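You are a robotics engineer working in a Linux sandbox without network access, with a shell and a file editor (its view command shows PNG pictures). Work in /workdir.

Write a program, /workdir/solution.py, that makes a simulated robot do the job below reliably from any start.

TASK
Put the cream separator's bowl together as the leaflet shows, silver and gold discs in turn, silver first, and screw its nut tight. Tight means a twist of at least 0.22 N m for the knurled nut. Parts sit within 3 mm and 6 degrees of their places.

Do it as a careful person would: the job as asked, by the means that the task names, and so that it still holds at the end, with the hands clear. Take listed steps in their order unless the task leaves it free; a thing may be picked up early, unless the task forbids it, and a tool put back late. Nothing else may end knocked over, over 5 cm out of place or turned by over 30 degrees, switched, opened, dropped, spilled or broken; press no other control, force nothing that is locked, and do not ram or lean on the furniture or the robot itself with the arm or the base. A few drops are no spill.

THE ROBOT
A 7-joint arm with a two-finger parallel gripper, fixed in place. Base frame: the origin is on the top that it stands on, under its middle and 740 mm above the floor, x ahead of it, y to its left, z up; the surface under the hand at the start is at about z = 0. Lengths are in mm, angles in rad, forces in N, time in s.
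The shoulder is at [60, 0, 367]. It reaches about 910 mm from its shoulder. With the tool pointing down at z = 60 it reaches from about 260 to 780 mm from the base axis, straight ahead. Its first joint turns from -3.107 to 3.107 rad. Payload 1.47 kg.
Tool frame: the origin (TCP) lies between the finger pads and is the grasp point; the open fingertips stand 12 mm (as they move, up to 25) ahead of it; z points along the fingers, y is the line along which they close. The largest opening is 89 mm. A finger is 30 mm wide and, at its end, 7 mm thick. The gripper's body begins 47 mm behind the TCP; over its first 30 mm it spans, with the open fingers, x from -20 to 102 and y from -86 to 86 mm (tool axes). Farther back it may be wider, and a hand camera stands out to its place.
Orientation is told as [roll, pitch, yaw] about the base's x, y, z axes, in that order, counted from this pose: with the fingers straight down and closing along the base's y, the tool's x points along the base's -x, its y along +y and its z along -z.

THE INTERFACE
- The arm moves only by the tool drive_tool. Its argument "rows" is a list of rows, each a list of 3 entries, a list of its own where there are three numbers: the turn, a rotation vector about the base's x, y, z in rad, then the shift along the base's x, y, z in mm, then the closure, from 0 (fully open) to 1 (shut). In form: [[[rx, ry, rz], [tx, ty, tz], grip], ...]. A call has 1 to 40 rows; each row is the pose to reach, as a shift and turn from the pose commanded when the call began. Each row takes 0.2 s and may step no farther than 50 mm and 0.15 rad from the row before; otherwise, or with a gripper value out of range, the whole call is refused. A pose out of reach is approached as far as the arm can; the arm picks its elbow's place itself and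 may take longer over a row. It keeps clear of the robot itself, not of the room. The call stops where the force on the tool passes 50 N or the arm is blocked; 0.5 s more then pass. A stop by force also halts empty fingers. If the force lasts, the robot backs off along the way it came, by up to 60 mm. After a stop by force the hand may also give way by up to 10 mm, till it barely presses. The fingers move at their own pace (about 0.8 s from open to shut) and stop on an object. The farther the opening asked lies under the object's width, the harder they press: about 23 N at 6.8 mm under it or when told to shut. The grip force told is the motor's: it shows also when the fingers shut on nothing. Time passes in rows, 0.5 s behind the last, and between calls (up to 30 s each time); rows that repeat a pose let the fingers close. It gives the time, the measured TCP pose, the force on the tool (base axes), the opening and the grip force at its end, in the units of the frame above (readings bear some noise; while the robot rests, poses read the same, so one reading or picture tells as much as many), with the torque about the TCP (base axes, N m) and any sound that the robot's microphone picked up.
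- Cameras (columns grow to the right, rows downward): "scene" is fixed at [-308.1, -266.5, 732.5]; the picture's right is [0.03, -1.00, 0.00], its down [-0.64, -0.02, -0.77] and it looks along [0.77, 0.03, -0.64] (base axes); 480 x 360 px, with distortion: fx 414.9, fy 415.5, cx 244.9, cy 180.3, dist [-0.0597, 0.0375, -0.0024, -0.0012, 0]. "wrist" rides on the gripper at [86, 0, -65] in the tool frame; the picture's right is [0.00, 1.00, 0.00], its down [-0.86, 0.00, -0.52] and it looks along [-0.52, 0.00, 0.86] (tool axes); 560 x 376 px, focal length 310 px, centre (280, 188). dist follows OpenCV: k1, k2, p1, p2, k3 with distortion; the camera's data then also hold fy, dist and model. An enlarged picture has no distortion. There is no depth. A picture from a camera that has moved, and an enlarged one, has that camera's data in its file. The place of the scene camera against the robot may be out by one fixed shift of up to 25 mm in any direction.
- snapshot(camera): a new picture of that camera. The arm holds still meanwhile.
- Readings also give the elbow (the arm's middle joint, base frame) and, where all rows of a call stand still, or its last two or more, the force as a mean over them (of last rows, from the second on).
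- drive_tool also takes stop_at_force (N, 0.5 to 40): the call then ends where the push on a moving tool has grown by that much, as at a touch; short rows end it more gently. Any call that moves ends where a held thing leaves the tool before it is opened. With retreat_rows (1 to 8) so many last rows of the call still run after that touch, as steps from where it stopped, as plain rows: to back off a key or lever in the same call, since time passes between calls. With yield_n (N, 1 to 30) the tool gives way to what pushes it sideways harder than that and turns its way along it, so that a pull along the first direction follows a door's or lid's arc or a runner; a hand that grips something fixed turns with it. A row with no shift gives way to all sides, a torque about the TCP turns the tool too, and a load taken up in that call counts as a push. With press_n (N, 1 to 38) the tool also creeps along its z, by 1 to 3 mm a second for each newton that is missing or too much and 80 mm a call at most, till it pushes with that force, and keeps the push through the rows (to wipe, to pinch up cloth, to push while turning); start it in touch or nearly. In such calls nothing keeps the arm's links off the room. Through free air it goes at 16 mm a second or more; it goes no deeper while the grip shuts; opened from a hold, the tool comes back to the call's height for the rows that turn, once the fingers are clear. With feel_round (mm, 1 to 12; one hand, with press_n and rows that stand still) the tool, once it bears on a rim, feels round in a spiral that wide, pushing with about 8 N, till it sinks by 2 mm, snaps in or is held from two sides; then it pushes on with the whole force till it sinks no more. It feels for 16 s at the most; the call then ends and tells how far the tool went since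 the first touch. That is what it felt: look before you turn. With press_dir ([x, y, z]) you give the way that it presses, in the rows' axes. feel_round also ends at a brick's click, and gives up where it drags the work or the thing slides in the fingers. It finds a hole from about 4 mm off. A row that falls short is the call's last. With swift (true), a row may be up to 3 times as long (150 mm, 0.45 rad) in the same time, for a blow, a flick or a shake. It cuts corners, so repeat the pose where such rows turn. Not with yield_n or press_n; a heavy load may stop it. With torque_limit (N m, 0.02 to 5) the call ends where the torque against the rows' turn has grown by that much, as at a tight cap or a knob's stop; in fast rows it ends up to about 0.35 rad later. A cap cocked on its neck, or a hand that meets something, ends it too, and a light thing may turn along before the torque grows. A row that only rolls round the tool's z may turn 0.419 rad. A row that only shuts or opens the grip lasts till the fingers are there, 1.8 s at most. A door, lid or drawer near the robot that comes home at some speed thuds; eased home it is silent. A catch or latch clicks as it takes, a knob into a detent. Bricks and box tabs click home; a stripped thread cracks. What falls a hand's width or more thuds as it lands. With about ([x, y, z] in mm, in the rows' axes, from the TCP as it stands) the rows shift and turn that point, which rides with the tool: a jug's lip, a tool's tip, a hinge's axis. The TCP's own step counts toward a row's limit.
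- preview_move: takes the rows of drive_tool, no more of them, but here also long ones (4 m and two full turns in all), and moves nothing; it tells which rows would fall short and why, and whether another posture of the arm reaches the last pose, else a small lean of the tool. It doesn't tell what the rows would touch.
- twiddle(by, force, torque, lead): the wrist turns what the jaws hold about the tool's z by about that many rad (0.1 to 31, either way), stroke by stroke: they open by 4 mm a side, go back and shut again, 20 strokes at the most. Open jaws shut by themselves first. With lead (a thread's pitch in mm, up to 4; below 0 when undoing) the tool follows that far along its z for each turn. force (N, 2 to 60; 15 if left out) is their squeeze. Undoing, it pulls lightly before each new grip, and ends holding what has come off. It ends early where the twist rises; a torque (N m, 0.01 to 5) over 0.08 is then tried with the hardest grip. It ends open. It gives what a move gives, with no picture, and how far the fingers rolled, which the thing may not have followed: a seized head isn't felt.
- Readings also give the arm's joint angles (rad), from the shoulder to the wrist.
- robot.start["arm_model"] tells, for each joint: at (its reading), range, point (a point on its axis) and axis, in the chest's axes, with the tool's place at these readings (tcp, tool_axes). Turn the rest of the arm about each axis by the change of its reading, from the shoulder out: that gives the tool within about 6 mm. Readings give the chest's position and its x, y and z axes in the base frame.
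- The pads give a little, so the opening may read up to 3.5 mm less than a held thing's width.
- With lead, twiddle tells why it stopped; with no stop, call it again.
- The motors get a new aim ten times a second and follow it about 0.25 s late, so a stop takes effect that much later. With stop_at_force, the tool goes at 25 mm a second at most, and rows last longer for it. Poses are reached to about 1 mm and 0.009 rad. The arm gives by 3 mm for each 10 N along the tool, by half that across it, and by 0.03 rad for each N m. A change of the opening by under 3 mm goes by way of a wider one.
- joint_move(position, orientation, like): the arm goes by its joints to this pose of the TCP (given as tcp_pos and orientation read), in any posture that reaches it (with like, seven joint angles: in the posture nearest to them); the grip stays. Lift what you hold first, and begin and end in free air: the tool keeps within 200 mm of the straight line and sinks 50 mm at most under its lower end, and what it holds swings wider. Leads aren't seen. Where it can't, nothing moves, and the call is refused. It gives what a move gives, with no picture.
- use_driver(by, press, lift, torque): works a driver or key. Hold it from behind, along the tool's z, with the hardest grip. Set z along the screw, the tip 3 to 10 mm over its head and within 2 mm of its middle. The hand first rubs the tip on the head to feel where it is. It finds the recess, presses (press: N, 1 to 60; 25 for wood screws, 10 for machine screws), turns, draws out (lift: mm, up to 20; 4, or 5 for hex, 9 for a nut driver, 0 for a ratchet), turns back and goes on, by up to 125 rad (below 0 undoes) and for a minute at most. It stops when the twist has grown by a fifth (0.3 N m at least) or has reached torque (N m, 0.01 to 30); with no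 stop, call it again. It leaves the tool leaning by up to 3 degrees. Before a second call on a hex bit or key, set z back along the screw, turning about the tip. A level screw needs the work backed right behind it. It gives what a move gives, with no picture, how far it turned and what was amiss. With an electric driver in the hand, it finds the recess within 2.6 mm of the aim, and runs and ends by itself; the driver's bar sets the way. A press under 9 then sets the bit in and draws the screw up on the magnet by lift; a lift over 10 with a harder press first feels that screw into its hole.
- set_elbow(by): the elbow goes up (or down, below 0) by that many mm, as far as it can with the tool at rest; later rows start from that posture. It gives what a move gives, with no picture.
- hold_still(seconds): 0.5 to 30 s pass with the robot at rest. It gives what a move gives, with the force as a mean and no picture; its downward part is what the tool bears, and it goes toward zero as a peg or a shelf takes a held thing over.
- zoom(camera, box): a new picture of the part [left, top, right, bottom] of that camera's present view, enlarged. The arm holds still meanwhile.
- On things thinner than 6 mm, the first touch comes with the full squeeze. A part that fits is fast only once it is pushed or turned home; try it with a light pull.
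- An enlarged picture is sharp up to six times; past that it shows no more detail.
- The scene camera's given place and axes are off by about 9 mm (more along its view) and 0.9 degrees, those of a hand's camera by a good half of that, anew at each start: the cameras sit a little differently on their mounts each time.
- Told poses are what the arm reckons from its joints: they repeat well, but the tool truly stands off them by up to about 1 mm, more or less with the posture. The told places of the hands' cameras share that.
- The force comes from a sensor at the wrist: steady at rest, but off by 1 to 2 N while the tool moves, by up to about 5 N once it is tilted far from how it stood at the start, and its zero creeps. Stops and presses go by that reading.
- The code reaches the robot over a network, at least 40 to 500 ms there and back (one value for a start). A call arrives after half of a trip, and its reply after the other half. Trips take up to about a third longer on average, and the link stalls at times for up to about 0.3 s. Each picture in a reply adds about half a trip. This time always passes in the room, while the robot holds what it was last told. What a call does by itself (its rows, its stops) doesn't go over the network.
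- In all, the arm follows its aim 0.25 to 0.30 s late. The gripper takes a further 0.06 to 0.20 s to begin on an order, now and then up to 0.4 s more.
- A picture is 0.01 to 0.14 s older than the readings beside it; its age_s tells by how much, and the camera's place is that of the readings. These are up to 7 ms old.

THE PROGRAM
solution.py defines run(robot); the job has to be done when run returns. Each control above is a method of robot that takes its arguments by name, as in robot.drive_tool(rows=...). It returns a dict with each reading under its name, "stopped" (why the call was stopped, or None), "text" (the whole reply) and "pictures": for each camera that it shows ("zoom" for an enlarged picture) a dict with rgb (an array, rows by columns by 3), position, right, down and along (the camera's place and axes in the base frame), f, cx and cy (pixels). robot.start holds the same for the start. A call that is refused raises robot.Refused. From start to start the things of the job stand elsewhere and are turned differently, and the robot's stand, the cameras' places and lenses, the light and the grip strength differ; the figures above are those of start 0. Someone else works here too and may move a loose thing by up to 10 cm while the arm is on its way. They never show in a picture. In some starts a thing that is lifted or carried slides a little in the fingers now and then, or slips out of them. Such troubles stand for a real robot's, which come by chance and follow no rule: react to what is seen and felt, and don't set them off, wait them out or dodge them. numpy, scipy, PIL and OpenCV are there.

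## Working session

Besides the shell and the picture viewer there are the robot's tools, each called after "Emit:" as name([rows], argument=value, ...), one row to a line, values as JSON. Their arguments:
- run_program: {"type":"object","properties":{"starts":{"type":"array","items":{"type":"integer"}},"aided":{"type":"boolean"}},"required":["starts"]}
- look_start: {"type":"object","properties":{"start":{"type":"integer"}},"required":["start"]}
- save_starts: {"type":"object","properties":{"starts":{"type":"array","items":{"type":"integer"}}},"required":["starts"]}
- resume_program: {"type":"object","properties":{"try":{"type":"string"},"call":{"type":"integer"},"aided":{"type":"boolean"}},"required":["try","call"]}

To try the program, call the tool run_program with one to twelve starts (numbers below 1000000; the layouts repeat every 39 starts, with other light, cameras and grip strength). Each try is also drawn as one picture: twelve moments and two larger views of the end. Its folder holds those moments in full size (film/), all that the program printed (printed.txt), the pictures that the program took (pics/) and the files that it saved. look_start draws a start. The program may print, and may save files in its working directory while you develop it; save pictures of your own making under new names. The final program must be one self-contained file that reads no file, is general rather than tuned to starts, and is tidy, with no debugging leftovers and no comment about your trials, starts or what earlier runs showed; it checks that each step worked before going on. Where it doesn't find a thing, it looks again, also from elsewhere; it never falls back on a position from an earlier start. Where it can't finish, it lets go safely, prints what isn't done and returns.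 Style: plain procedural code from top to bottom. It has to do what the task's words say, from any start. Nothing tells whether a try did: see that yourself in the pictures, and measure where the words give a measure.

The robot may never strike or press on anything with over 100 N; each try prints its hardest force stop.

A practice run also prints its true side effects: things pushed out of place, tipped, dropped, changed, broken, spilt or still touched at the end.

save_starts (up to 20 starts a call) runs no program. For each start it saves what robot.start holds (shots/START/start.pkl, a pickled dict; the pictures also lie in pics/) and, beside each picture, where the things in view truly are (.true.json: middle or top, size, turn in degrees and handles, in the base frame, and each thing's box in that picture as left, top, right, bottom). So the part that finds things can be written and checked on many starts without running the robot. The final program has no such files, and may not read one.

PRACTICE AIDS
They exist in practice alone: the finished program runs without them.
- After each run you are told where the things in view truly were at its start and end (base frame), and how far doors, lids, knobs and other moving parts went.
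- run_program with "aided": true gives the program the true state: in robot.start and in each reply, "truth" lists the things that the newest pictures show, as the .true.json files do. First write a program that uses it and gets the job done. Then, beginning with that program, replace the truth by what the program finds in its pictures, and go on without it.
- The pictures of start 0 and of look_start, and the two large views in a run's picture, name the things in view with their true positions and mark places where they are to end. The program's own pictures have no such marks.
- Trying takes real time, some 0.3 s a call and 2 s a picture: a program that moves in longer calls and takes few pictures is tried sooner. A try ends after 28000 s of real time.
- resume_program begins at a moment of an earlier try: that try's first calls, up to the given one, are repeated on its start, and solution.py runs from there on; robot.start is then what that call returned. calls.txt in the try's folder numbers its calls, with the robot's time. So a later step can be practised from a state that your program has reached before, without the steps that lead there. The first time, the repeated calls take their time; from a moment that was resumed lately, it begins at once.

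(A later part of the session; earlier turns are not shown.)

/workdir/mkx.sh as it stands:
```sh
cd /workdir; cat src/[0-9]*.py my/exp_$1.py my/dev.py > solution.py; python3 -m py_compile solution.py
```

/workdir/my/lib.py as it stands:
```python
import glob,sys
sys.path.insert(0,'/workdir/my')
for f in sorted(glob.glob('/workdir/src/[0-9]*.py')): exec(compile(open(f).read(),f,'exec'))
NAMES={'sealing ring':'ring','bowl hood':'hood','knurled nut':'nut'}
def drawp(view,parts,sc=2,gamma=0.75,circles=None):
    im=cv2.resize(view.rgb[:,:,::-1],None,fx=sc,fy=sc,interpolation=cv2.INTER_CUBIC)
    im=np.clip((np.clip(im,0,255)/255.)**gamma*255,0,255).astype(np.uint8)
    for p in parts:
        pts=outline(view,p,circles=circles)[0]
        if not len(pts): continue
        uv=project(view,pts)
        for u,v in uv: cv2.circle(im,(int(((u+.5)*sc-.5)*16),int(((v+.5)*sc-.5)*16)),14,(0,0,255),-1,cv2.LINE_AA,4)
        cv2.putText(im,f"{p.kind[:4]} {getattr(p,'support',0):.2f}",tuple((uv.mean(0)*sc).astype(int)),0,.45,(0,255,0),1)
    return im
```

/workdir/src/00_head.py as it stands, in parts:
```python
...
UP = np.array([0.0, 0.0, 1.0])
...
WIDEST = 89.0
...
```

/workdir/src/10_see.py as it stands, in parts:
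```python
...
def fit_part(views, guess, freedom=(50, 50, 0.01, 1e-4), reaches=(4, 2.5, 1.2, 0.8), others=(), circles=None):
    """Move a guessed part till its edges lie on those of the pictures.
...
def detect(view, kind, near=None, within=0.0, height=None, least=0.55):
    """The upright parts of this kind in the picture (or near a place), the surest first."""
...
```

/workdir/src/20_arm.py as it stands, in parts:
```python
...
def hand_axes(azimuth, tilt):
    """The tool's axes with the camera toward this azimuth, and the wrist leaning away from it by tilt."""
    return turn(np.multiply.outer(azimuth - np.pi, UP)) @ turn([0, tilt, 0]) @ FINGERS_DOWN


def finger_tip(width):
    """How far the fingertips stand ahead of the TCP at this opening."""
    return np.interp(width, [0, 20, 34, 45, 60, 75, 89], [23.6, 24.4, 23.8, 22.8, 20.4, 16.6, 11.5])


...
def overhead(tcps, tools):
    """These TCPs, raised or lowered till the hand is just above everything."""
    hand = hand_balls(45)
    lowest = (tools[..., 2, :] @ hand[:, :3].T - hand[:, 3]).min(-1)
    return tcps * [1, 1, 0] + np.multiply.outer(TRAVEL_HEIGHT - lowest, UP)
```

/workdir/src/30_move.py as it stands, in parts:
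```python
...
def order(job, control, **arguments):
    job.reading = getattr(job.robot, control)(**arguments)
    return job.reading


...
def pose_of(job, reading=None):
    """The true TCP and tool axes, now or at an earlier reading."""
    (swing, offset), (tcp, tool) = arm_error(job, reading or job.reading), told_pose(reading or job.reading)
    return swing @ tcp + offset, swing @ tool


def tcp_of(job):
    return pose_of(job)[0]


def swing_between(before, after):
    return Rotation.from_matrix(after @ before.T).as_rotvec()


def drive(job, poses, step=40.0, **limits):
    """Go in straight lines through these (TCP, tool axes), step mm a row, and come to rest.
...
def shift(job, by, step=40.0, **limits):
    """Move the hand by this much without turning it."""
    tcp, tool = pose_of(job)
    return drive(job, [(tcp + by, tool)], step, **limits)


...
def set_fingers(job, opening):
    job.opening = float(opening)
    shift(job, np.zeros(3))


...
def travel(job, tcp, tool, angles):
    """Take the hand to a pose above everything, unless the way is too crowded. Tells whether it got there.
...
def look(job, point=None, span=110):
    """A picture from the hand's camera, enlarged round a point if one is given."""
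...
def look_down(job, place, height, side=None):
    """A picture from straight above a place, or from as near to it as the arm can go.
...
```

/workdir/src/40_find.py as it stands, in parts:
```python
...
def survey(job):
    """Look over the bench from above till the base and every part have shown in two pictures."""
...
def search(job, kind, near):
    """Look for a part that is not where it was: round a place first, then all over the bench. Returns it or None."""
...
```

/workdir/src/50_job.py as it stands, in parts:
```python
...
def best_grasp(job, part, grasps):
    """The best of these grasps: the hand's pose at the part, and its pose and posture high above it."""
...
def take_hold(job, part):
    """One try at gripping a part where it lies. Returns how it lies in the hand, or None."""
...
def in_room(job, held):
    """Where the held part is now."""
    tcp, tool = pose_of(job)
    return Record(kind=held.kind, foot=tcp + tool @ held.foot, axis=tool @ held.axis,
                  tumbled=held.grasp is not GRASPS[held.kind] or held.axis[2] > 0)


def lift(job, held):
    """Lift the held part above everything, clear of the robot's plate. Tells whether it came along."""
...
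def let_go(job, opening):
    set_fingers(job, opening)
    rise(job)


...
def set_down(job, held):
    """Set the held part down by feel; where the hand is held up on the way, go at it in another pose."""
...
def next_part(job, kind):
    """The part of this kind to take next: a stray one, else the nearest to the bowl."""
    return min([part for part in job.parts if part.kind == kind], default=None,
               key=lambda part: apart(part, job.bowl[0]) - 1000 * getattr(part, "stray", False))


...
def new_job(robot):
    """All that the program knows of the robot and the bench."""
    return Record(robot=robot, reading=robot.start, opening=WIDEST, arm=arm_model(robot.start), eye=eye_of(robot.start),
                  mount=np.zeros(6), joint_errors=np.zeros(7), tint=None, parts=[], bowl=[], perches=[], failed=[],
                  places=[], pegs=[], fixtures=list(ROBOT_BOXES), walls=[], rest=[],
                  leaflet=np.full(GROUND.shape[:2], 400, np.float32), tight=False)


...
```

```bash
cd /workdir && grep -h -A4 "grasp (1, 0, 1.2" runs/*/out.txt | grep -v "^--" | grep -E "short|LEFT|held moved" | cut -c1-110 | head -90
```

```text
[260]    short 0.2 width 41.6 F [-1.4, -2.5, 24.8]
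[278]    short 0.2 width 57.9 F [0.4, 0.1, 3.6]
[283]    held moved [ 1.5 -0.2 -1.4] tilt [-0.007 -0.007  0.   ] 0.85
[190]    short -0.0 width 58.0 F [0.2, 0.7, 4.6]
[195]    held moved [ 1.2  0.7 -0.2] tilt [ 0.005 -0.004  0.   ] 0.94
[318]    short 0.7 width 54.9 F [2.1, -0.6, 11.1]
[335]    short -0.0 width 55.2 F [0.1, -2.3, 11.4]
[352]    short -0.0 width 55.2 F [-0.9, -3.0, 10.5]
[369]    short -0.5 width 44.9 F [2.1, -4.3, 22.4]
[386]    short 0.1 width 58.0 F [0.5, 0.7, 3.5]
[391]    held moved [-0.3  0.6 -0.4] tilt [ 0.011 -0.008  0.   ] 0.92
[537]    short 0.4 width 41.2 F [1.3, -4.8, 25.5]
[554]    short -0.4 width 58.0 F [1.6, -1.0, 4.5]
[559]    held moved [-0.3  0.5 -0.5] tilt [ 0.01  -0.005  0.   ] 0.94
[268]    short -0.3 width 59.7 F [-0.1, 1.1, 2.6]
[269] LEFT silver disc [-27. 447.   7.] 48.7 stopped in row 2: the force on the tool changed by as much as was
[309]    short -0.4 width 59.7 F [-0.1, -0.9, 5.5]
[310] LEFT silver disc [-70. 368.   9.] 47.3 stopped in row 2: the force on the tool changed by as much as was
[327]    short -0.5 width 56.3 F [2.7, 0.1, 10.6]
[328] LEFT silver disc [-71. 367.  16.] 0.0 stopped in row 5: the held thing left the tool; the commanded pose
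[345]    short 0.4 width 47.6 F [1.3, -1.3, 18.9]
[362]    short 0.5 width 58.0 F [-1.6, 0.9, 2.7]
[367]    held moved [ 1.7 -1.6 -1.7] tilt [0.006 0.012 0.   ] 0.76
[178]    short -0.7 width 58.5 F [1.5, -0.8, 3.6]
[183]    held moved [ 1.8  2.2 -1.2] tilt [ 0.001 -0.006  0.   ] 0.92
[203]    short -0.7 width 58.5 F [-0.7, 0.6, 5.5]
[204] LEFT gold disc [ 502. -452.   19.] 0.0 stopped in row 6: the held thing left the tool; the commanded pos
[222]    short -0.8 width 58.1 F [0.6, 0.2, 4.9]
[227]    held moved [ 0.9  2.1 -1.1] tilt [-0.008 -0.004  0.   ] 0.91
[247]    short -0.7 width 58.8 F [1.0, -0.5, 2.9]
[252]    held moved [ 1.5  1.7 -0.8] tilt [-0.002 -0.004  0.   ] 0.93
[272]    short -0.7 width 39.1 F [-1.3, 1.1, 20.1]
[290]    short 0.7 width 41.1 F [-1.4, 3.7, 18.0]
[308]    short 0.7 width 38.4 F [-0.8, 2.8, 18.8]
[344]    short -0.6 width 39.1 F [-2.9, 3.9, 21.3]
[362]    short -1.0 width 59.5 F [-0.5, 0.3, 3.6]
[364] LEFT gold disc [ 529. -468.   96.] 3.7 stopped in row 6: the held thing left the tool; the commanded pos
[414]    short -0.7 width 59.8 F [-0.6, 0.3, 4.2]
[419]    held moved [-1.   0.4 -0.5] tilt [ 0.013  0.001 -0.   ] 0.88
[438]    short -0.9 width 59.8 F [-0.4, -0.4, 3.4]
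[442] LEFT gold disc [ 590. -450.  232.] 0.0 None
[137]    short 0.8 width 58.5 F [-4.1, 2.1, 0.8]
[144]    held moved [ 1.7 -0.2 -0.5] tilt [-0.002  0.007 -0.004] 0.96
[167]    short -0.9 width 59.5 F [-0.4, 0.6, 4.7]
[168] LEFT silver disc [530. -30.   8.] 47.9 stopped in row 2: the force on the tool changed by as much as was
[208]    short -0.9 width 48.3 F [-5.3, 2.7, 18.4]
[225]    short -0.6 width 49.6 F [-4.6, 1.2, 17.1]
[242]    short -1.0 width 45.9 F [-2.8, 0.5, 19.6]
[259]    short -1.0 width 58.1 F [-1.0, 0.7, 6.8]
[264]    held moved [-0.2 -0.  -1.4] tilt [0.02  0.002 0.   ] 0.76
[283]    short -1.1 width 58.1 F [0.1, -0.5, 3.9]
[288]    held moved [ 1.6  0.4 -1.3] tilt [ 0.011 -0.007  0.   ] 0.70
[307]    short -0.9 width 58.1 F [-0.8, 0.5, 4.1]
[308] LEFT silver disc [624. -89.  20.] 3.7 stopped in row 5: the held thing left the tool; the commanded pose
[325]    short -1.2 width 58.1 F [-2.8, -0.2, 6.6]
[330]    held moved [ 2.1 -0.1 -2.1] tilt [ 0.002 -0.003 -0.   ] 0.59
[349]    short -0.9 width 58.8 F [-1.7, -0.6, 5.0]
[350] LEFT silver disc [594. -57.  14.] 38.1 stopped in row 4: the force on the tool changed by as much as was
[367]    short -1.1 width 58.1 F [-0.8, 0.4, 4.7]
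[372]    held moved [ 1.3  0.2 -1.9] tilt [0.009 0.001 0.   ] 0.75
[391]    short -0.9 width 58.5 F [-1.1, 0.3, 4.6]
[392] LEFT silver disc [594. -60.  20.] 11.6 stopped in row 5: the held thing left the tool; the commanded pos
[409]    short -0.9 width 58.5 F [-1.8, 0.5, 6.6]
[410] LEFT silver disc [603. -54.  19.] 0.0 stopped in row 6: the held thing left the tool; the commanded pose
[427]    short -0.9 width 58.1 F [-0.8, 0.3, 4.3]
[432]    held moved [ 1.  -0.3 -1.6] tilt [0.013 0.003 0.   ] 0.78
[451]    short -0.7 width 58.8 F [-0.5, 0.3, 4.4]
[452] LEFT silver disc [591. -60.  19.] 0.0 stopped in row 5: the held thing left the tool; the commanded pose
[279]    short -0.8 width 58.5 F [-0.1, -0.5, 4.0]
[280] LEFT silver disc [ 402. -341.   23.] 0.0 stopped in row 7: the held thing left the tool; the commanded p
[318]    short -0.9 width 59.6 F [0.1, 0.2, 3.7]
[319] LEFT silver disc [ 389. -406.   20.] 0.0 stopped in row 6: the held thing left the tool; the commanded p
[336]    short -0.8 width 44.8 F [-3.1, 3.1, 20.5]
[354]    short -0.9 width 59.6 F [0.6, -0.2, 3.8]
[355] LEFT silver disc [ 397. -414.   19.] 0.0 stopped in row 4: the held thing left the tool; the commanded p
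[372]    short -0.7 width 46.2 F [-3.3, 3.9, 20.6]
[389]    short -1.0 width 59.9 F [-0.4, -0.1, 3.6]
[390] LEFT silver disc [ 401. -441.   20.] 17.0 stopped in row 4: the held thing left the tool; the commanded 
[407]    short -0.8 width 59.6 F [-0.6, -0.3, 3.4]
[408] LEFT silver disc [ 410. -455.   19.] 0.0 stopped in row 6: the force on the tool changed by as much as w
[425]    short -1.1 width 46.6 F [-3.1, 3.9, 18.3]
[442]    short -0.9 width 43.7 F [-4.5, 4.5, 21.2]
[459]    short -0.9 width 51.4 F [-1.8, 2.7, 13.5]
[477]    short -0.8 width 45.5 F [-3.6, 5.0, 19.3]
[495]    short -1.0 width 59.6 F [-0.5, -0.6, 2.9]
[496] LEFT silver disc [ 456. -499.   21.] 0.0 stopped in row 6: the held thing left the tool; the commanded p
[513]    short -0.6 width 20.4 F [-1.9, 0.0, 8.4]
[170]    short 0.3 width 48.8 F [-4.6, 0.7, 18.7]
[187]    short 0.5 width 59.7 F [-0.8, -0.4, 4.1]
[188] LEFT silver disc [ 501. -208.   19.] 0.0 stopped in row 5: the held thing left the tool; the commanded p
```

```bash
cd /workdir && cp -r src my/src_v23 && cat > my/exp_flat.py <<'EOF'

VARIANTS = [dict(P=0, lev=0, ask=0), dict(P=14, lev=0, ask=0), dict(P=8, lev=1, ask=0), dict(P=8, lev=1, ask=57), dict(P=0, lev=0, ask=57)]
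def still(job, by=np.zeros(3), swing=np.zeros(3), n=3, **k):
    rows = [[list(map(float, swing)), list(map(float, by)), 1 - job.opening / WIDEST]] * n
    return order(job, "drive_tool", rows=rows, **k)
def wrench(job, zero):
    tool = pose_of(job)[1]
    return (np.array(job.reading["ft_force"]) - zero[0]) @ tool, (np.array(job.reading["moment"]) - zero[1]) @ tool
def trial(job, part, v):
    grasp = Record(level=1, x=0, ys=[0], depth=1.2, width=60, opening=68, tilt=v.get("tilt", 0.0))
    plan = best_grasp(job, part, [grasp]); tool = plan.tool
    if np.linalg.norm(swing_between(pose_of(job)[1], tool)) > 0.3:
        travel(job, overhead(plan.tcp, tool), tool, plan.angles)
    job.opening = 68
    drive(job, [(plan.tcp + 42 * UP, tool)])
    close = fit_part([look(job)], part, (20, 20, 0.01, 1e-4), (8, 4, 2, 1, 0.8))
    tcp = close.foot + UP - tool @ plan.point
    drive(job, [(tcp + 12 * UP, tool)], step=15)
    still(job)
    zero = np.array(job.reading["ft_force"]), np.array(job.reading["moment"])
    drive(job, [(tcp - 4 * UP, tool)], step=3, stop_at_force=4)
    s = f"z {(tcp_of(job) - tcp)[2]:.1f} "
    if v["P"]:
        still(job, -0.3 * (v["P"] + wrench(job, zero)[0][2]) * UP)
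        f, m = wrench(job, zero); s += f"F {f[2]:.1f} M {m[:2].round(2)} "
        for _ in range(3 * v["lev"]):
            swing = tool @ (0.05 * m * [1, 1, 0])
            still(job, -0.3 * (v["P"] + f[2]) * UP, swing, about=(tool[:, 2] * finger_tip(68)).tolist())
            f, m = wrench(job, zero); s += f"F {f[2]:.1f} M {m[:2].round(2)} "
    set_fingers(job, v["ask"]); still(job, n=2)
    f, m = wrench(job, zero); s += f"| w {job.reading['grip_width']} g {job.reading['grasp_force']} F {f.round(1)} M {m[:2].round(2)}"
    ok = job.reading["grip_width"] > 55.5
    if ok:
        shift(job, 25 * UP, step=5)
        ok = not job.reading["stopped"] and job.reading["grip_width"] > 57.3
        s += f" lifted w {job.reading['grip_width']} g {job.reading['grasp_force']}"
    if ok:
        here = pose_of(job)
        drive(job, [(here[0] + [0, 0, 100], here[1]), (here[0] + [60, 0, 100], here[1]), here])
        ok = not job.reading["stopped"] and job.reading["grip_width"] > 57.3
        s += f" shaken w {job.reading['grip_width']} g {job.reading['grasp_force']}"
        if ok:
            shift(job, -22 * UP, step=8)
    print("OK  " if ok else "FAIL", list(v.values()), s)
    set_fingers(job, 80)
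    shift(job, 130 * UP)
    found = detect(look(job), part.kind, close.foot, 90, height=0.0, least=0.4)
    if not found:
        found = detect(look_down(job, close.foot, 350), part.kind, close.foot, 150, height=0.0, least=0.4)
    return found[0]
def run(robot):
    job = new_job(robot)
    survey(job)
    held = take_hold(job, next_part(job, "gold disc"))
    lift(job, held)
    job.perches = []
    set_down(job, held)
    part = in_room(job, held); part.foot[2] = 0; part.axis = UP; part.tumbled = False
    let_go(job, 80)
    for k in range(4):
        for v in VARIANTS:
            part = trial(job, part, v); part.foot[2] = 0
    print("done")
EOF
sh mkx.sh flat
```

```text
(no output)
```

Emit:
run_program(starts=[45,124,126])

```text
start 45: the program ran to its end; ended at 552 s after 307 calls; force stops 1, the hardest at 50 N; side effects: none; picture: runs/024_start45/film.png
truly, at the start (base frame, mm): silver disc middle [415.0, 40.0, 32.0], turned -47.0 degrees; gold disc middle [323.0, 14.0, 32.0], turned -47.0 degrees; silver disc middle [385.0, -51.0, 32.0], turned -47.0 degrees; gold disc middle [446.0, 131.0, 32.0], turned -47.0 degrees; silver disc middle [570.0, 0.0, 32.0], turned -47.0 degrees; gold disc middle [354.0, 105.0, 32.0], turned -47.0 degrees; silver disc middle [446.0, -116.0, 32.0], turned -47.0 degrees; gold disc middle [477.0, -25.0, 32.0], turned -47.0 degrees; silver disc middle [539.0, -91.0, 32.0], turned -47.0 degrees; gold disc middle [508.0, 66.0, 32.0], turned -47.0 degrees; sealing ring middle [718.0, -88.0, 14.0], turned -45.0 degrees; distributor middle [772.0, -254.0, 31.0], turned -142.0 degrees; necked disc middle [712.0, -384.0, 17.0], turned 117.0 degrees; bowl hood middle [635.0, -167.0, 41.0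], turned -60.0 degrees; knurled nut middle [317.0, -289.0, 7.0], turned 55.0 degrees; drying board middle [446.0, 7.0, 22.0], turned -47.0 degrees
truly, at the end (base frame, mm): silver disc middle [415.0, 40.0, 32.0], turned -47.0 degrees; gold disc middle [323.0, 14.0, 32.0], turned -47.0 degrees; silver disc middle [385.0, -51.0, 32.0], turned -47.0 degrees; gold disc middle [446.0, 131.0, 32.0], turned -47.0 degrees; silver disc middle [570.0, 0.0, 32.0], turned -47.0 degrees; gold disc middle [354.0, 105.0, 32.0], turned -47.0 degrees; silver disc middle [446.0, -116.0, 32.0], turned -47.0 degrees; gold disc middle [425.0, -265.0, 8.0], turned -76.0 degrees; silver disc middle [539.0, -91.0, 32.0], turned -47.0 degrees; gold disc middle [508.0, 66.0, 32.0], turned -47.0 degrees; sealing ring middle [718.0, -88.0, 14.0], turned -45.0 degrees; distributor middle [772.0, -254.0, 31.0], turned -142.0 degrees; necked disc middle [712.0, -384.0, 17.0], turned 117.0 degrees; bowl hood middle [635.0, -167.0, 41.0], turned -60.0 degrees; knurled nut middle [317.0, -289.0, 7.0], turned 55.0 degrees; drying board middle [446.0, 7.0, 22.0], turned -47.0 degrees
[307] done

start 124: the program ran to its end; ended at 408 s after 292 calls; force stops 0; side effects: none; picture: runs/024_start124/film.png
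truly, at the start (base frame, mm): silver disc middle [728.0, 112.0, 32.0], turned -169.0 degrees; gold disc middle [756.0, 204.0, 32.0], turned -169.0 degrees; silver disc middle [667.0, 187.0, 32.0], turned -169.0 degrees; gold disc middle [788.0, 37.0, 32.0], turned -169.0 degrees; silver disc middle [611.0, 3.0, 32.0], turned -169.0 degrees; gold disc middle [816.0, 129.0, 32.0], turned -169.0 degrees; silver disc middle [579.0, 170.0, 32.0], turned -169.0 degrees; gold disc middle [639.0, 95.0, 32.0], turned -169.0 degrees; silver disc middle [551.0, 78.0, 32.0], turned -169.0 degrees; gold disc middle [699.0, 20.0, 32.0], turned -169.0 degrees; sealing ring middle [399.0, -74.0, 14.0], turned -177.0 degrees; distributor middle [233.0, -93.0, 31.0], turned 96.0 degrees; necked disc middle [231.0, 96.0, 17.0], turned 140.0 degrees; bowl hood middle [361.0, 35.0, 41.0], turned 179.0 degrees; knurled nut middle [637.0, -93.0, 7.0], turned 96.0 degrees; ring rest middle [399.0, -74.0, 6.0], turned -177.0 degrees
truly, at the end (base frame, mm): silver disc middle [728.0, 112.0, 32.0], turned -169.0 degrees; gold disc middle [756.0, 204.0, 32.0], turned -169.0 degrees; silver disc middle [667.0, 187.0, 32.0], turned -169.0 degrees; gold disc middle [788.0, 37.0, 32.0], turned -169.0 degrees; silver disc middle [611.0, 3.0, 32.0], turned -169.0 degrees; gold disc middle [816.0, 129.0, 32.0], turned -169.0 degrees; silver disc middle [579.0, 170.0, 32.0], turned -169.0 degrees; gold disc middle [439.0, 229.0, 8.0], turned -169.0 degrees; silver disc middle [551.0, 78.0, 32.0], turned -169.0 degrees; sealing ring middle [399.0, -74.0, 14.0], turned -177.0 degrees; distributor middle [233.0, -93.0, 31.0], turned 96.0 degrees; necked disc middle [231.0, 96.0, 17.0], turned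 140.0 degrees; bowl hood middle [361.0, 35.0, 41.0], turned 179.0 degrees; knurled nut middle [637.0, -93.0, 7.0], turned 96.0 degrees; drying board middle [683.0, 103.0, 22.0], turned -169.0 degrees; ring rest middle [399.0, -74.0, 6.0], turned -177.0 degrees
[292] done

start 126: the program ran to its end; ended at 522 s after 325 calls; force stops 0; side effects: none; picture: runs/024_start126/film.png
truly, at the start (base frame, mm): silver disc middle [286.0, 73.0, 32.0], turned -38.0 degrees; gold disc middle [199.0, 33.0, 32.0], turned -38.0 degrees; silver disc middle [270.0, -22.0, 32.0], turned -38.0 degrees; gold disc middle [303.0, 167.0, 32.0], turned -38.0 degrees; silver disc middle [445.0, 57.0, 32.0], turned -38.0 degrees; gold disc middle [215.0, 128.0, 32.0], turned -38.0 degrees; silver disc middle [341.0, -77.0, 32.0], turned -38.0 degrees; gold disc middle [358.0, 17.0, 32.0], turned -38.0 degrees; silver disc middle [429.0, -38.0, 32.0], turned -38.0 degrees; gold disc middle [374.0, 112.0, 32.0], turned -38.0 degrees; sealing ring middle [647.0, -18.0, 14.0], turned -45.0 degrees; distributor middle [704.0, -92.0, 31.0], turned -44.0 degrees; necked disc middle [787.0, -250.0, 17.0], turned 156.0 degrees; bowl hood middle [599.0, -125.0, 41.0], turned -44.0 degrees; knurled nut middle [669.0, -274.0, 7.0], turned 13.0 degrees; separator leaflet middle [685.0, 162.0, 133.0], turned -45.0 degrees
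truly, at the end (base frame, mm): silver disc middle [286.0, 73.0, 32.0], turned -38.0 degrees; silver disc middle [270.0, -22.0, 32.0], turned -38.0 degrees; gold disc middle [303.0, 167.0, 32.0], turned -38.0 degrees; silver disc middle [445.0, 57.0, 32.0], turned -38.0 degrees; silver disc middle [341.0, -77.0, 32.0], turned -38.0 degrees; gold disc middle [368.0, -260.0, 8.0], turned -110.0 degrees; silver disc middle [429.0, -38.0, 32.0], turned -38.0 degrees; gold disc middle [374.0, 112.0, 32.0], turned -38.0 degrees; sealing ring middle [647.0, -18.0, 14.0], turned -45.0 degrees; distributor middle [704.0, -92.0, 31.0], turned -44.0 degrees; necked disc middle [787.0, -250.0, 17.0], turned 156.0 degrees; bowl hood middle [599.0, -125.0, 41.0], turned -44.0 degrees; knurled nut middle [669.0, -274.0, 7.0], turned 13.0 degrees; drying board middle [322.0, 45.0, 22.0], turned -38.0 degrees; ring rest middle [647.0, -18.0, 6.0], turned -45.0 degrees
[325] done
```

```bash
cd /workdir && for s in 45 124 126; do echo == $s; grep -E "OK|FAIL" runs/024_start$s/out.txt | sed 's/^\[[0-9]*\] //; s/  */ /g' | sort -s -k2,4 | cut -c1-230; done
```

```text
== 45
FAIL [0, 0, 0] z 0.4 | w 0.0 g 16.9 F [-0.1 -0.1 0.4] M [-0.03 0.02]
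FAIL [0, 0, 0] z 0.1 | w 57.6 g 18.6 F [-0.5 0.8 -5.4] M [-0.02 -0.02] lifted w 0.0 g 15.3
FAIL [0, 0, 0] z 0.2 | w 52.5 g 17.5 F [ -2.1 -0.2 -12.8] M [-0.03 -0.08]
FAIL [0, 0, 0] z -0.0 | w 59.7 g 20.8 F [-0.4 0.6 -4.2] M [-0. -0.02] lifted w 0.0 g 16.2
OK [0, 0, 57] z 0.3 | w 57.9 g 1.4 F [-0.6 1.7 -4.1] M [-0.05 0.02] lifted w 57.9 g 1.7 shaken w 57.9 g 1.7
OK [0, 0, 57] z 0.2 | w 57.9 g 2.3 F [-0.3 -0.2 -4.6] M [ 0.05 -0.06] lifted w 57.9 g 1.7 shaken w 57.9 g 1.8
OK [0, 0, 57] z -0.0 | w 59.7 g 3.9 F [-0.7 0.4 -3.9] M [0.06 0.04] lifted w 59.7 g 4.0 shaken w 59.7 g 4.2
OK [0, 0, 57] z 0.2 | w 57.9 g 2.3 F [-0.6 -0.7 -4.2] M [ 0.06 -0.01] lifted w 57.9 g 1.8 shaken w 57.9 g 1.7
FAIL [14, 0, 0] z 0.4 F -9.1 M [-0.05 -0.04] | w 58.8 g 20.1 F [ -2. -0.7 -12.1] M [-0.05 -0.05] lifted w 0.0 g 15.0
FAIL [14, 0, 0] z 0.0 F -8.8 M [-0.02 -0.07] | w 57.9 g 20.3 F [ -4. -1.5 -15.6] M [-0.05 -0.24] lifted w 0.0 g 14.9
FAIL [14, 0, 0] z 0.3 F -8.9 M [-0.03 0.01] | w 57.9 g 20.6 F [ -3.8 0.2 -15.1] M [-0.06 -0.12] lifted w 0.0 g 16.8
FAIL [14, 0, 0] z 0.1 F -9.8 M [0.06 0. ] | w 57.9 g 20.3 F [ -2. -0.6 -13.2] M [-0.03 -0.18] lifted w 0.0 g 17.1
FAIL [8, 1, 0] z 0.0 F -4.8 M [-0.07 0.03] F -7.6 M [-0.02 0.01] F -7.5 M [-0.04 0.05] F -7.6 M [ 0.01 -0.11] | w 57.9 g 20.5 F [ -2.9 1.1 -13.5] M [-0.04 -0.18] lifted w 0.0 g 16.1
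FAIL [8, 1, 0] z 0.2 F -4.6 M [-0.02 0.01] F -7.4 M [-0.05 0.02] F -7.2 M [-0.02 -0.02] F -7.1 M [-0.05 -0.01] | w 57.9 g 21.1 F [ -1.7 -2.2 -12.2] M [ 0.21 -0.18] lifted w 0.0 g 12.2
OK [8, 1, 0] z 1.2 F -0.2 M [ 0. -0.04] F -4.8 M [-0.04 -0.07] F -7.0 M [ 0.09 -0.01] F -7.4 M [-0.11 0.04] | w 57.9 g 20.5 F [ -3.8 1.4 -13.3] M [-0.13 0.08] lifted w 57.9 g 20.6 shaken w 57.9 g 20.8
FAIL [8, 1, 0] z 0.3 F -5.2 M [0.01 0. ] F -7.2 M [0.03 0.01] F -7.2 M [0.01 0.01] F -7.3 M [-0.02 0.01] | w 57.9 g 20.6 F [ -4.2 -0.1 -14.1] M [-0.03 -0.22] lifted w 0.0 g 15.1
OK [8, 1, 57] z 0.1 F -4.8 M [ 0.02 -0.03] F -7.6 M [-0.04 -0.03] F -7.5 M [-0.01 -0.03] F -7.5 M [-0.03 -0.02] | w 59.1 g 4.8 F [ -2.4 0.2 -11.7] M [ 0.05 -0.14] lifted w 57.9 g 2.1 shaken w 57.9 g 2.2
OK [8, 1, 57] z 0.2 F -4.9 M [ 0.01 -0.02] F -7.1 M [ 0.05 -0.04] F -7.6 M [-0. 0.06] F -7.3 M [-0. 0.04] | w 59.7 g 4.9 F [ -4.5 0.3 -11.8] M [0.02 0.01] lifted w 57.9 g 1.4 shaken w 57.9 g 0.9
OK [8, 1, 57] z 1.1 F -2.9 M [0.01 0. ] F -7.4 M [ 0.02 -0.01] F -7.3 M [ 0.03 -0.02] F -7.3 M [ 0.03 -0.04] | w 59.7 g 5.8 F [ -3.6 1.4 -12.5] M [-0.14 -0.07] lifted w 59.7 g 5.2 shaken w 59.7 g 5.4
OK [8, 1, 57] z 0.4 F -5.1 M [-0.04 0.03] F -7.4 M [0.11 0.06] F -7.6 M [0.03 0.04] F -7.6 M [0.02 0.03] | w 58.8 g 5.5 F [ -4.2 -0.5 -13.2] M [-0.04 -0.08] lifted w 57.9 g 2.8 shaken w 57.9 g 2.3
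== 124
FAIL [0, 0, 0] z -0.2 | w 59.2 g 27.8 F [-0.6 -0.2 -4.6] M [0.02 0.01] lifted w 0.0 g 19.7
FAIL [0, 0, 0] z -0.3 | w 59.5 g 25.0 F [ 0.2 0.8 -4.8] M [0. 0.] lifted w 0.0 g 22.5
FAIL [0, 0, 0] z -0.1 | w 48.4 g 24.5 F [ -4.1 -2.2 -19.6] M [-0.02 -0.09]
FAIL [0, 0, 0] z -0.1 | w 59.5 g 27.3 F [-0.3 -0.7 -4.6] M [0.04 0.02] lifted w 0.0 g 21.9
OK [0, 0, 57] z -0.1 | w 59.5 g 10.4 F [-1.6 1.1 -5.8] M [ 0.03 -0.01] lifted w 59.5 g 10.1 shaken w 59.5 g 10.1
OK [0, 0, 57] z -0.2 | w 58.0 g 2.4 F [-0.9 1.1 -5.3] M [0.05 0. ] lifted w 58.0 g 2.4 shaken w 58.0 g 2.5
FAIL [0, 0, 57] z -0.3 | w 58.0 g 5.4 F [-0.3 -0.4 -4.5] M [ 0.04 -0.02] lifted w 64.8 g 2.0
OK [0, 0, 57] z -0.3 | w 58.0 g 2.3 F [-0.5 -0.4 -5.8] M [ 0.14 -0.05] lifted w 58.0 g 2.8 shaken w 58.0 g 2.0
FAIL [14, 0, 0] z -0.1 F -7.9 M [ 0.06 -0.12] | w 58.0 g 27.9 F [ -2.5 -0.3 -13.4] M [ 0.01 -0.21] lifted w 0.0 g 20.2
FAIL [14, 0, 0] z -0.3 F -9.6 M [0.09 0.01] | w 59.5 g 26.6 F [ -4. 0.8 -13.8] M [ 0.07 -0.1 ] lifted w 0.0 g 21.6
FAIL [14, 0, 0] z -0.4 F -11.2 M [ 0.01 -0.09] | w 58.3 g 26.3 F [ -3.6 -0.1 -16. ] M [-0.06 -0.05] lifted w 0.0 g 20.6
FAIL [14, 0, 0] z -0.2 F -9.1 M [ 0.1 -0.1] | w 59.2 g 27.2 F [ -3.8 0.8 -13.6] M [ 0.13 -0.18] lifted w 0.0 g 22.3
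FAIL [8, 1, 0] z -0.2 F -5.3 M [-0.06 0.03] F -7.7 M [0. 0.] F -7.7 M [-0.01 -0.02] F -7.7 M [-0.02 -0.01] | w 58.0 g 26.7 F [ -3.1 1.3 -12.6] M [ 0.03 -0.03] lifted w 0.0 g 20.1
FAIL [8, 1, 0] z 0.0 F -4.9 M [-0.08 -0.03] F -7.5 M [-0.01 -0.07] F -7.4 M [-0.03 -0.1 ] F -7.7 M [0.08 0.06] | w 58.0 g 27.5 F [ -3.2 -1. -13.6] M [0.11 0.06] lifted w 0.0 g 22.3
FAIL [8, 1, 0] z 0.0 F -4.3 M [-0.07 0.07] F -12.0 M [ 0. -0.06] F -4.3 M [0.03 0.04] F -6.6 M [-0.04 -0.09] | w 59.5 g 25.6 F [ -1.5 -1.7 -10.9] M [ 0.02 -0.06] lifted w 0.0 g 20.8
FAIL [8, 1, 0] z -0.1 F -5.4 M [ 0.01 -0.06] F -7.9 M [ 0.06 -0.03] F -7.9 M [0.04 0.07] F -8.3 M [0.06 0.11] | w 57.6 g 26.5 F [ -2.7 0.3 -12.7] M [ 0.01 -0.15] lifted w 0.0 g 22.6
OK [8, 1, 57] z -0.3 F -4.9 M [0.12 0.05] F -7.3 M [0.03 0.04] F -7.5 M [ 0.01 -0.1 ] F -7.6 M [-0.01 -0.05] | w 58.0 g 3.8 F [-0.8 0.6 -0.5] M [0.06 0.08] lifted w 58.0 g 3.8 shaken w 58.0 g 3.3
FAIL [8, 1, 57] z 0.0 F -4.6 M [0.17 0.03] F -5.6 M [ 0.02 -0.05] F -8.4 M [-0.13 0.02] F -8.3 M [-0.04 -0.03] | w 58.3 g 3.6 F [ -2.9 -0.3 -13.3] M [ 0.06 -0.11] lifted w 56.9 g 0.0
FAIL [8, 1, 57] z 0.1 F -4.4 M [ 0.16 -0.05] F -7.4 M [ 0.1 -0.07] F -7.1 M [-0.12 -0.04] F -9.3 M [0.05 0.06] | w 58.3 g 7.4 F [ -2.9 -0. -12.4] M [0.08 0.06] lifted w 57.1 g 0.0
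OK [8, 1, 57] z -0.1 F -5.5 M [0.02 0.01] F -7.9 M [0.09 0.01] F -8.0 M [0.08 0.03] F -7.4 M [-0.09 -0.06] | w 58.0 g 3.1 F [ -1.7 1.5 -10.1] M [-0.22 0.01] lifted w 58.0 g 2.8 shaken w 57.6 g 2.9
== 126
OK [0, 0, 0] z 0.9 | w 58.5 g 26.9 F [-1.3 -1. -7.6] M [-0. -0.11] lifted w 58.0 g 27.0 shaken w 58.0 g 26.7
OK [0, 0, 0] z -0.8 | w 58.0 g 27.0 F [ 0.4 -0.7 -3.8] M [-0.03 -0.03] lifted w 58.0 g 26.8 shaken w 58.0 g 26.4
OK [0, 0, 0] z -0.8 | w 58.0 g 27.7 F [-0.4 -1.5 -5.1] M [-0.05 -0.09] lifted w 58.0 g 27.8 shaken w 58.0 g 27.7
OK [0, 0, 0] z -1.0 | w 58.0 g 26.0 F [-0.5 1.1 -4.8] M [ 0.05 -0.05] lifted w 58.0 g 26.4 shaken w 58.0 g 26.3
OK [0, 0, 57] z -0.9 | w 58.0 g 3.0 F [-0.7 0.1 -4.9] M [-0.01 -0.02] lifted w 58.0 g 2.9 shaken w 58.0 g 3.2
OK [0, 0, 57] z -1.0 | w 58.0 g 2.9 F [-0.7 0.6 -4.9] M [ 0.04 -0.05] lifted w 58.0 g 1.9 shaken w 58.0 g 2.3
OK [0, 0, 57] z -1.0 | w 58.0 g 2.9 F [-0.9 0.8 -5.3] M [-0.05 -0.06] lifted w 58.0 g 2.6 shaken w 58.0 g 2.7
OK [0, 0, 57] z -1.1 | w 58.0 g 3.4 F [-0.7 0.5 -5.1] M [ 0.01 -0.02] lifted w 58.0 g 2.9 shaken w 58.0 g 3.0
OK [14, 0, 0] z -1.2 F -10.5 M [-0.01 -0.15] | w 58.0 g 27.1 F [ -2.9 -0.8 -14.9] M [-0.02 -0.22] lifted w 58.0 g 27.1 shaken w 58.0 g 26.8
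OK [14, 0, 0] z -0.9 F -9.5 M [ 0. -0.11] | w 58.0 g 26.9 F [ -4.1 0.3 -15.2] M [-0.01 -0.17] lifted w 58.0 g 26.9 shaken w 58.0 g 25.7
OK [14, 0, 0] z -1.1 F -9.5 M [ 0.08 -0.18] | w 58.0 g 27.4 F [ -3.3 -0.2 -14.7] M [ 0.02 -0.13] lifted w 58.0 g 27.5 shaken w 58.0 g 27.0
OK [14, 0, 0] z -1.2 F -9.8 M [ 0.05 -0.14] | w 58.0 g 27.3 F [ -3.6 1.3 -17.2] M [ 0.01 -0.22] lifted w 58.0 g 27.3 shaken w 58.0 g 27.5
OK [8, 1, 0] z -1.0 F -4.7 M [ 0.07 -0.05] F -7.6 M [ 0.05 -0.05] F -6.3 M [0.06 0.14] F -7.1 M [ 0.01 -0.02] | w 58.0 g 27.5 F [ -2.8 3.1 -13.6] M [-0.29 -0.21] lifted w 58.0 g 26.9 shaken w 58.0 g 27.1
OK [8, 1, 0] z -1.0 F -5.6 M [ 0.05 -0.03] F -8.1 M [ 0.05 -0.05] F -8.4 M [0.03 0. ] F -8.2 M [-0.02 0.03] | w 58.0 g 27.6 F [ -2.3 1.9 -12.1] M [-0.12 0.01] lifted w 58.0 g 27.0 shaken w 58.0 g 27.0
OK [8, 1, 0] z -1.1 F -5.6 M [ 0.03 -0.07] F -8.2 M [ 0.07 -0.11] F -8.3 M [ 0.02 -0.05] F -5.8 M [-0.12 0.04] | w 58.0 g 27.3 F [ -2.1 3.1 -11.8] M [-0.14 0.05] lifted w 58.0 g 25.9 shaken w 58.0 g 26.3
OK [8, 1, 0] z -1.1 F -5.2 M [ 0.02 -0.08] F -7.6 M [ 0.03 -0.08] F -7.9 M [-0.08 0.07] F -8.1 M [-0.03 -0.04] | w 58.0 g 27.9 F [ -3.1 -0.7 -14.6] M [ 0.01 -0.13] lifted w 58.0 g 27.6 shaken w 58.0 g 27.5
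OK [8, 1, 57] z -1.0 F -5.2 M [-0.09 -0.11] F -7.9 M [-0.01 -0.02] F -7.5 M [ 0.01 -0.02] F -7.8 M [-0.03 -0.04] | w 58.0 g 4.4 F [ -2.7 1.2 -11.7] M [-0.1 -0. ] lifted w 58.0 g 4.7 shaken w 58.0 g 4.6
OK [8, 1, 57] z -0.9 F -5.4 M [-0.01 -0.12] F -7.8 M [-0.01 -0.08] F -8.4 M [ 0.05 -0.02] F -8.5 M [0.04 0.02] | w 58.0 g 3.3 F [ 0.1 0.1 -0.5] M [-0. -0.04] lifted w 58.0 g 3.3 shaken w 58.0 g 3.6
OK [8, 1, 57] z -1.1 F -4.8 M [ 0.15 -0.06] F -8.7 M [ 0.03 -0.07] F -6.1 M [-0.09 0.1 ] F -8.7 M [ 0.12 -0.17] | w 58.5 g 3.8 F [ -3.1 0.1 -15.1] M [ 0.11 -0.13] lifted w 58.0 g 2.4 shaken w 58.0 g 3.4
OK [8, 1, 57] z -1.1 F -5.5 M [ 0.02 -0.06] F -8.1 M [ 0.02 -0.05] F -8.1 M [-0.02 -0.05] F -8.4 M [-0.01 0.08] | w 58.0 g 4.8 F [ -2.7 0.3 -11.9] M [0.01 0.03] lifted w 58.0 g 5.1 shaken w 58.0 g 4.6
```

```bash
cd /workdir && python - <<'EOF'
import re
s=open('my/exp_flat.py').read()
s=re.sub(r'VARIANTS = .*', 'VARIANTS = [dict(P=0, lev=0, ask=a, tilt=t) for a, t in ((57, 0.), (56, 0.), (55, 0.), (56, 0.12), (56, 0.3), (56, .66), (0, .3))]', s)
s=s.replace('''    grasp = Record(level=1, x=0, ys=[0], depth=1.2, width=60, opening=68, tilt=v.get("tilt", 0.0))
''','''    t = v["tilt"]
    grasp = Record(level=1, x=-13 * (t > 0), ys=[0], depth=1.2 if t == 0 else (1.0 - 2 * np.sin(t)) / np.cos(t), width=60, opening=68, tilt=t)
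''')
s=s.replace('ok = job.reading["grip_width"] > 55.5','ok = job.reading["grip_width"] > 57.3')
s=s.replace('''    s = f"z {(tcp_of(job) - tcp)[2]:.1f} "''','''    s = f"z {(tcp_of(job) - tcp)[2]:.1f} s {close.support:.1f} "''')
open('my/exp_flat.py','w').write(s)
EOF
sh mkx.sh flat; python - <<'EOF'
import sys; sys.path.insert(0,'/workdir/my')
import os; os.chdir('/workdir/my')
from lib import *
T=hand_axes(0.,.3)
for x in (-15,15): print(x,(T@[x,0,20]).round(1))
EOF
```

```text
-15 [ -8.4  -0.  -23.5]
15 [ 20.2   0.  -14.7]
```

Emit:
run_program(starts=[45,124,121,122])

```text
start 45: the program ran to its end; ended at 732 s after 396 calls; force stops 0; side effects: none; picture: runs/025_start45/film.png
truly, at the start (base frame, mm): silver disc middle [415.0, 40.0, 32.0], turned -47.0 degrees; gold disc middle [323.0, 14.0, 32.0], turned -47.0 degrees; silver disc middle [385.0, -51.0, 32.0], turned -47.0 degrees; gold disc middle [446.0, 131.0, 32.0], turned -47.0 degrees; silver disc middle [570.0, 0.0, 32.0], turned -47.0 degrees; gold disc middle [354.0, 105.0, 32.0], turned -47.0 degrees; silver disc middle [446.0, -116.0, 32.0], turned -47.0 degrees; gold disc middle [477.0, -25.0, 32.0], turned -47.0 degrees; silver disc middle [539.0, -91.0, 32.0], turned -47.0 degrees; gold disc middle [508.0, 66.0, 32.0], turned -47.0 degrees; sealing ring middle [718.0, -88.0, 14.0], turned -45.0 degrees; distributor middle [772.0, -254.0, 31.0], turned -142.0 degrees; necked disc middle [712.0, -384.0, 17.0], turned 117.0 degrees; bowl hood middle [635.0, -167.0, 41.0], turned -60.0 degrees; knurled nut middle [317.0, -289.0, 7.0], turned 55.0 degrees; drying board middle [446.0, 7.0, 22.0], turned -47.0 degrees
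truly, at the end (base frame, mm): silver disc middle [415.0, 40.0, 32.0], turned -47.0 degrees; gold disc middle [323.0, 14.0, 32.0], turned -47.0 degrees; silver disc middle [385.0, -51.0, 32.0], turned -47.0 degrees; gold disc middle [446.0, 131.0, 32.0], turned -47.0 degrees; silver disc middle [570.0, 0.0, 32.0], turned -47.0 degrees; gold disc middle [354.0, 105.0, 32.0], turned -47.0 degrees; silver disc middle [446.0, -116.0, 32.0], turned -47.0 degrees; gold disc middle [359.0, -393.0, 8.0], turned -36.0 degrees; silver disc middle [539.0, -91.0, 32.0], turned -47.0 degrees; gold disc middle [508.0, 66.0, 32.0], turned -47.0 degrees; sealing ring middle [718.0, -88.0, 14.0], turned -45.0 degrees; distributor middle [772.0, -254.0, 31.0], turned -142.0 degrees; necked disc middle [712.0, -384.0, 17.0], turned 117.0 degrees; bowl hood middle [635.0, -167.0, 41.0], turned -60.0 degrees; knurled nut middle [317.0, -289.0, 7.0], turned 55.0 degrees; drying board middle [446.0, 7.0, 22.0], turned -47.0 degrees
[396] done

start 124: the program ran to its end; ended at 573 s after 398 calls; force stops 1, the hardest at 50 N; side effects: none; picture: runs/025_start124/film.png
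truly, at the start (base frame, mm): silver disc middle [728.0, 112.0, 32.0], turned -169.0 degrees; gold disc middle [756.0, 204.0, 32.0], turned -169.0 degrees; silver disc middle [667.0, 187.0, 32.0], turned -169.0 degrees; gold disc middle [788.0, 37.0, 32.0], turned -169.0 degrees; silver disc middle [611.0, 3.0, 32.0], turned -169.0 degrees; gold disc middle [816.0, 129.0, 32.0], turned -169.0 degrees; silver disc middle [579.0, 170.0, 32.0], turned -169.0 degrees; gold disc middle [639.0, 95.0, 32.0], turned -169.0 degrees; silver disc middle [551.0, 78.0, 32.0], turned -169.0 degrees; gold disc middle [699.0, 20.0, 32.0], turned -169.0 degrees; sealing ring middle [399.0, -74.0, 14.0], turned -177.0 degrees; distributor middle [233.0, -93.0, 31.0], turned 96.0 degrees; necked disc middle [231.0, 96.0, 17.0], turned 140.0 degrees; bowl hood middle [361.0, 35.0, 41.0], turned 179.0 degrees; knurled nut middle [637.0, -93.0, 7.0], turned 96.0 degrees; ring rest middle [399.0, -74.0, 6.0], turned -177.0 degrees
truly, at the end (base frame, mm): gold disc middle [756.0, 204.0, 32.0], turned -169.0 degrees; silver disc middle [667.0, 187.0, 32.0], turned -169.0 degrees; silver disc middle [611.0, 3.0, 32.0], turned -169.0 degrees; gold disc middle [816.0, 129.0, 32.0], turned -169.0 degrees; silver disc middle [579.0, 170.0, 32.0], turned -169.0 degrees; gold disc middle [537.0, 267.0, 8.0], turned -167.0 degrees; silver disc middle [551.0, 78.0, 32.0], turned -169.0 degrees; gold disc middle [699.0, 20.0, 32.0], turned -169.0 degrees; sealing ring middle [399.0, -74.0, 14.0], turned -177.0 degrees; distributor middle [233.0, -93.0, 31.0], turned 96.0 degrees; necked disc middle [231.0, 96.0, 17.0], turned 140.0 degrees; bowl hood middle [361.0, 35.0, 41.0], turned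 179.0 degrees; knurled nut middle [637.0, -93.0, 7.0], turned 96.0 degrees; drying board middle [683.0, 103.0, 22.0], turned -169.0 degrees; ring rest middle [399.0, -74.0, 6.0], turned -177.0 degrees
[398] done

start 121: the program ran to its end; ended at 598 s after 394 calls; force stops 0; side effects: none; picture: runs/025_start121/film.png
truly, at the start (base frame, mm): silver disc middle [565.0, 336.0, 32.0], turned -125.0 degrees; gold disc middle [520.0, 421.0, 32.0], turned -125.0 degrees; silver disc middle [469.0, 347.0, 32.0], turned -125.0 degrees; gold disc middle [660.0, 325.0, 32.0], turned -125.0 degrees; silver disc middle [558.0, 177.0, 32.0], turned -125.0 degrees; gold disc middle [616.0, 410.0, 32.0], turned -125.0 degrees; silver disc middle [418.0, 273.0, 32.0], turned -125.0 degrees; gold disc middle [514.0, 262.0, 32.0], turned -125.0 degrees; silver disc middle [462.0, 188.0, 32.0], turned -125.0 degrees; gold disc middle [609.0, 251.0, 32.0], turned -125.0 degrees; sealing ring middle [519.0, -37.0, 14.0], turned -137.0 degrees; distributor middle [286.0, -22.0, 31.0], turned -78.0 degrees; necked disc middle [400.0, -192.0, 17.0], turned 59.0 degrees; bowl hood middle [444.0, 44.0, 41.0], turned -157.0 degrees; knurled nut middle [629.0, 57.0, 7.0], turned -169.0 degrees
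truly, at the end (base frame, mm): silver disc middle [565.0, 336.0, 32.0], turned -125.0 degrees; gold disc middle [520.0, 421.0, 32.0], turned -125.0 degrees; silver disc middle [469.0, 347.0, 32.0], turned -125.0 degrees; gold disc middle [660.0, 325.0, 32.0], turned -125.0 degrees; silver disc middle [558.0, 177.0, 32.0], turned -125.0 degrees; gold disc middle [616.0, 410.0, 32.0], turned -125.0 degrees; silver disc middle [418.0, 273.0, 32.0], turned -125.0 degrees; gold disc middle [324.0, 399.0, 8.0], turned 88.0 degrees; silver disc middle [462.0, 188.0, 32.0], turned -125.0 degrees; gold disc middle [609.0, 251.0, 32.0], turned -125.0 degrees; sealing ring middle [519.0, -37.0, 14.0], turned -137.0 degrees; distributor middle [286.0, -22.0, 31.0], turned -78.0 degrees; necked disc middle [400.0, -192.0, 17.0], turned 59.0 degrees; bowl hood middle [444.0, 44.0, 41.0], turned -157.0 degrees; knurled nut middle [629.0, 57.0, 7.0], turned -169.0 degrees; drying board middle [539.0, 299.0, 22.0], turned -125.0 degrees
[394] done

start 122: the program ran to its end; ended at 684 s after 379 calls; force stops 0; side effects: none; picture: runs/025_start122/film.png
truly, at the start (base frame, mm): silver disc middle [420.0, -61.0, 32.0], turned -50.0 degrees; gold disc middle [326.0, -82.0, 32.0], turned -50.0 degrees; silver disc middle [385.0, -150.0, 32.0], turned -50.0 degrees; gold disc middle [456.0, 28.0, 32.0], turned -50.0 degrees; silver disc middle [573.0, -109.0, 32.0], turned -50.0 degrees; gold disc middle [362.0, 8.0, 32.0], turned -50.0 degrees; silver disc middle [443.0, -219.0, 32.0], turned -50.0 degrees; gold disc middle [479.0, -130.0, 32.0], turned -50.0 degrees; silver disc middle [537.0, -198.0, 32.0], turned -50.0 degrees; gold disc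 middle [514.0, -40.0, 32.0], turned -50.0 degrees; sealing ring middle [747.0, -110.0, 14.0], turned -44.0 degrees; distributor middle [825.0, -329.0, 31.0], turned 127.0 degrees; necked disc middle [701.0, -363.0, 17.0], turned -57.0 degrees; bowl hood middle [682.0, -197.0, 41.0], turned -49.0 degrees; knurled nut middle [670.0, -22.0, 7.0], turned 60.0 degrees; drying board middle [450.0, -95.0, 22.0], turned -50.0 degrees
truly, at the end (base frame, mm): silver disc middle [420.0, -61.0, 32.0], turned -50.0 degrees; gold disc middle [326.0, -82.0, 32.0], turned -50.0 degrees; silver disc middle [385.0, -150.0, 32.0], turned -50.0 degrees; gold disc middle [456.0, 28.0, 32.0], turned -50.0 degrees; silver disc middle [573.0, -109.0, 32.0], turned -50.0 degrees; gold disc middle [362.0, 8.0, 32.0], turned -50.0 degrees; silver disc middle [443.0, -219.0, 32.0], turned -50.0 degrees; gold disc middle [382.0, -350.0, 8.0], turned -114.0 degrees; silver disc middle [537.0, -198.0, 32.0], turned -50.0 degrees; gold disc middle [514.0, -40.0, 32.0], turned -50.0 degrees; sealing ring middle [747.0, -110.0, 14.0], turned -44.0 degrees; distributor middle [825.0, -329.0, 31.0], turned 127.0 degrees; necked disc middle [701.0, -363.0, 17.0], turned -57.0 degrees; bowl hood middle [682.0, -197.0, 41.0], turned -49.0 degrees; knurled nut middle [670.0, -22.0, 7.0], turned 60.0 degrees; drying board middle [450.0, -95.0, 22.0], turned -50.0 degrees
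[379] done
```

```bash
cd /workdir && cat > my/flat.py <<'EOF'
import sys,glob,re,collections
T=collections.defaultdict(lambda: collections.defaultdict(str))
for d in sorted(glob.glob(f'/workdir/runs/{sys.argv[1]}*')):
    for l in open(d+'/out.txt'):
        m=re.search(r'(OK|FAIL) +(\[.*?\]) (.*)',l)
        if m:
            w=re.findall(r'w ([\d.]+) g ([\d.]+)',m[3]); z=re.search(r'z (\S+)',m[3])[1]
            T[m[2]][d.split('start')[-1]]+= f' +{float(w[-1][1]):.0f}' if m[1]=='OK' else f' X{len(w)}({w[-1][0]})'
for v in T:
    print(v, sum(x.count('+') for x in T[v].values()), '/', sum(len(x.split()) for x in T[v].values()), ' | '.join(k+':'+x for k,x in T[v].items()))
EOF
python my/flat.py 025
```

```text
[0, 0, 57, 0.0] 8 / 16 121: +10 +8 X2(56.0) +7 | 122: X2(71.3) X2(56.8) X2(56.8) X2(56.8) | 124: +3 +5 +6 +11 | 45: X1(55.2) X2(56.7) +3 X2(57.3)
[0, 0, 56, 0.0] 7 / 16 121: X2(54.4) X2(58.4) X2(55.7) X2(54.7) | 122: X2(55.7) X2(56.0) X2(56.0) X2(56.0) | 124: +8 +8 +10 +15 | 45: +3 +4 X3(55.5) +5
[0, 0, 55, 0.0] 8 / 16 121: X1(55.7) X2(54.7) X2(52.5) +14 | 122: X2(54.8) X2(53.9) X2(54.8) X2(54.8) | 124: +10 +10 +11 X2(53.2) | 45: +6 +7 +6 +6
[0, 0, 56, 0.12] 8 / 16 121: X2(56.0) +7 X2(54.4) +7 | 122: X2(56.0) X2(55.1) X2(56.0) X2(56.0) | 124: +5 +7 +5 +7 | 45: +4 X2(56.1) +4 X2(55.2)
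[0, 0, 56, 0.3] 3 / 16 121: X2(54.7) X2(55.2) X2(55.2) X2(56.0) | 122: +4 +5 +4 X2(56.0) | 124: X2(55.2) X2(58.3) X2(55.2) X1(57.1) | 45: X2(56.1) X2(56.1) X2(55.5) X2(55.5)
[0, 0, 56, 0.66] 14 / 16 121: +8 +7 X3(55.2) +8 | 122: +4 +4 +6 X3(56.0) | 124: +9 +8 +11 +8 | 45: +3 +4 +4 +4
[0, 0, 0, 0.3] 1 / 16 121: +27 X1(52.8) X1(49.6) X3(12.8) | 122: X1(48.4) X2(0.0) X2(0.0) X1(51.9) | 124: X1(46.4) X1(46.4) X1(47.5) X1(45.6) | 45: X1(49.5) X1(54.0) X2(0.0) X1(50.7)
```

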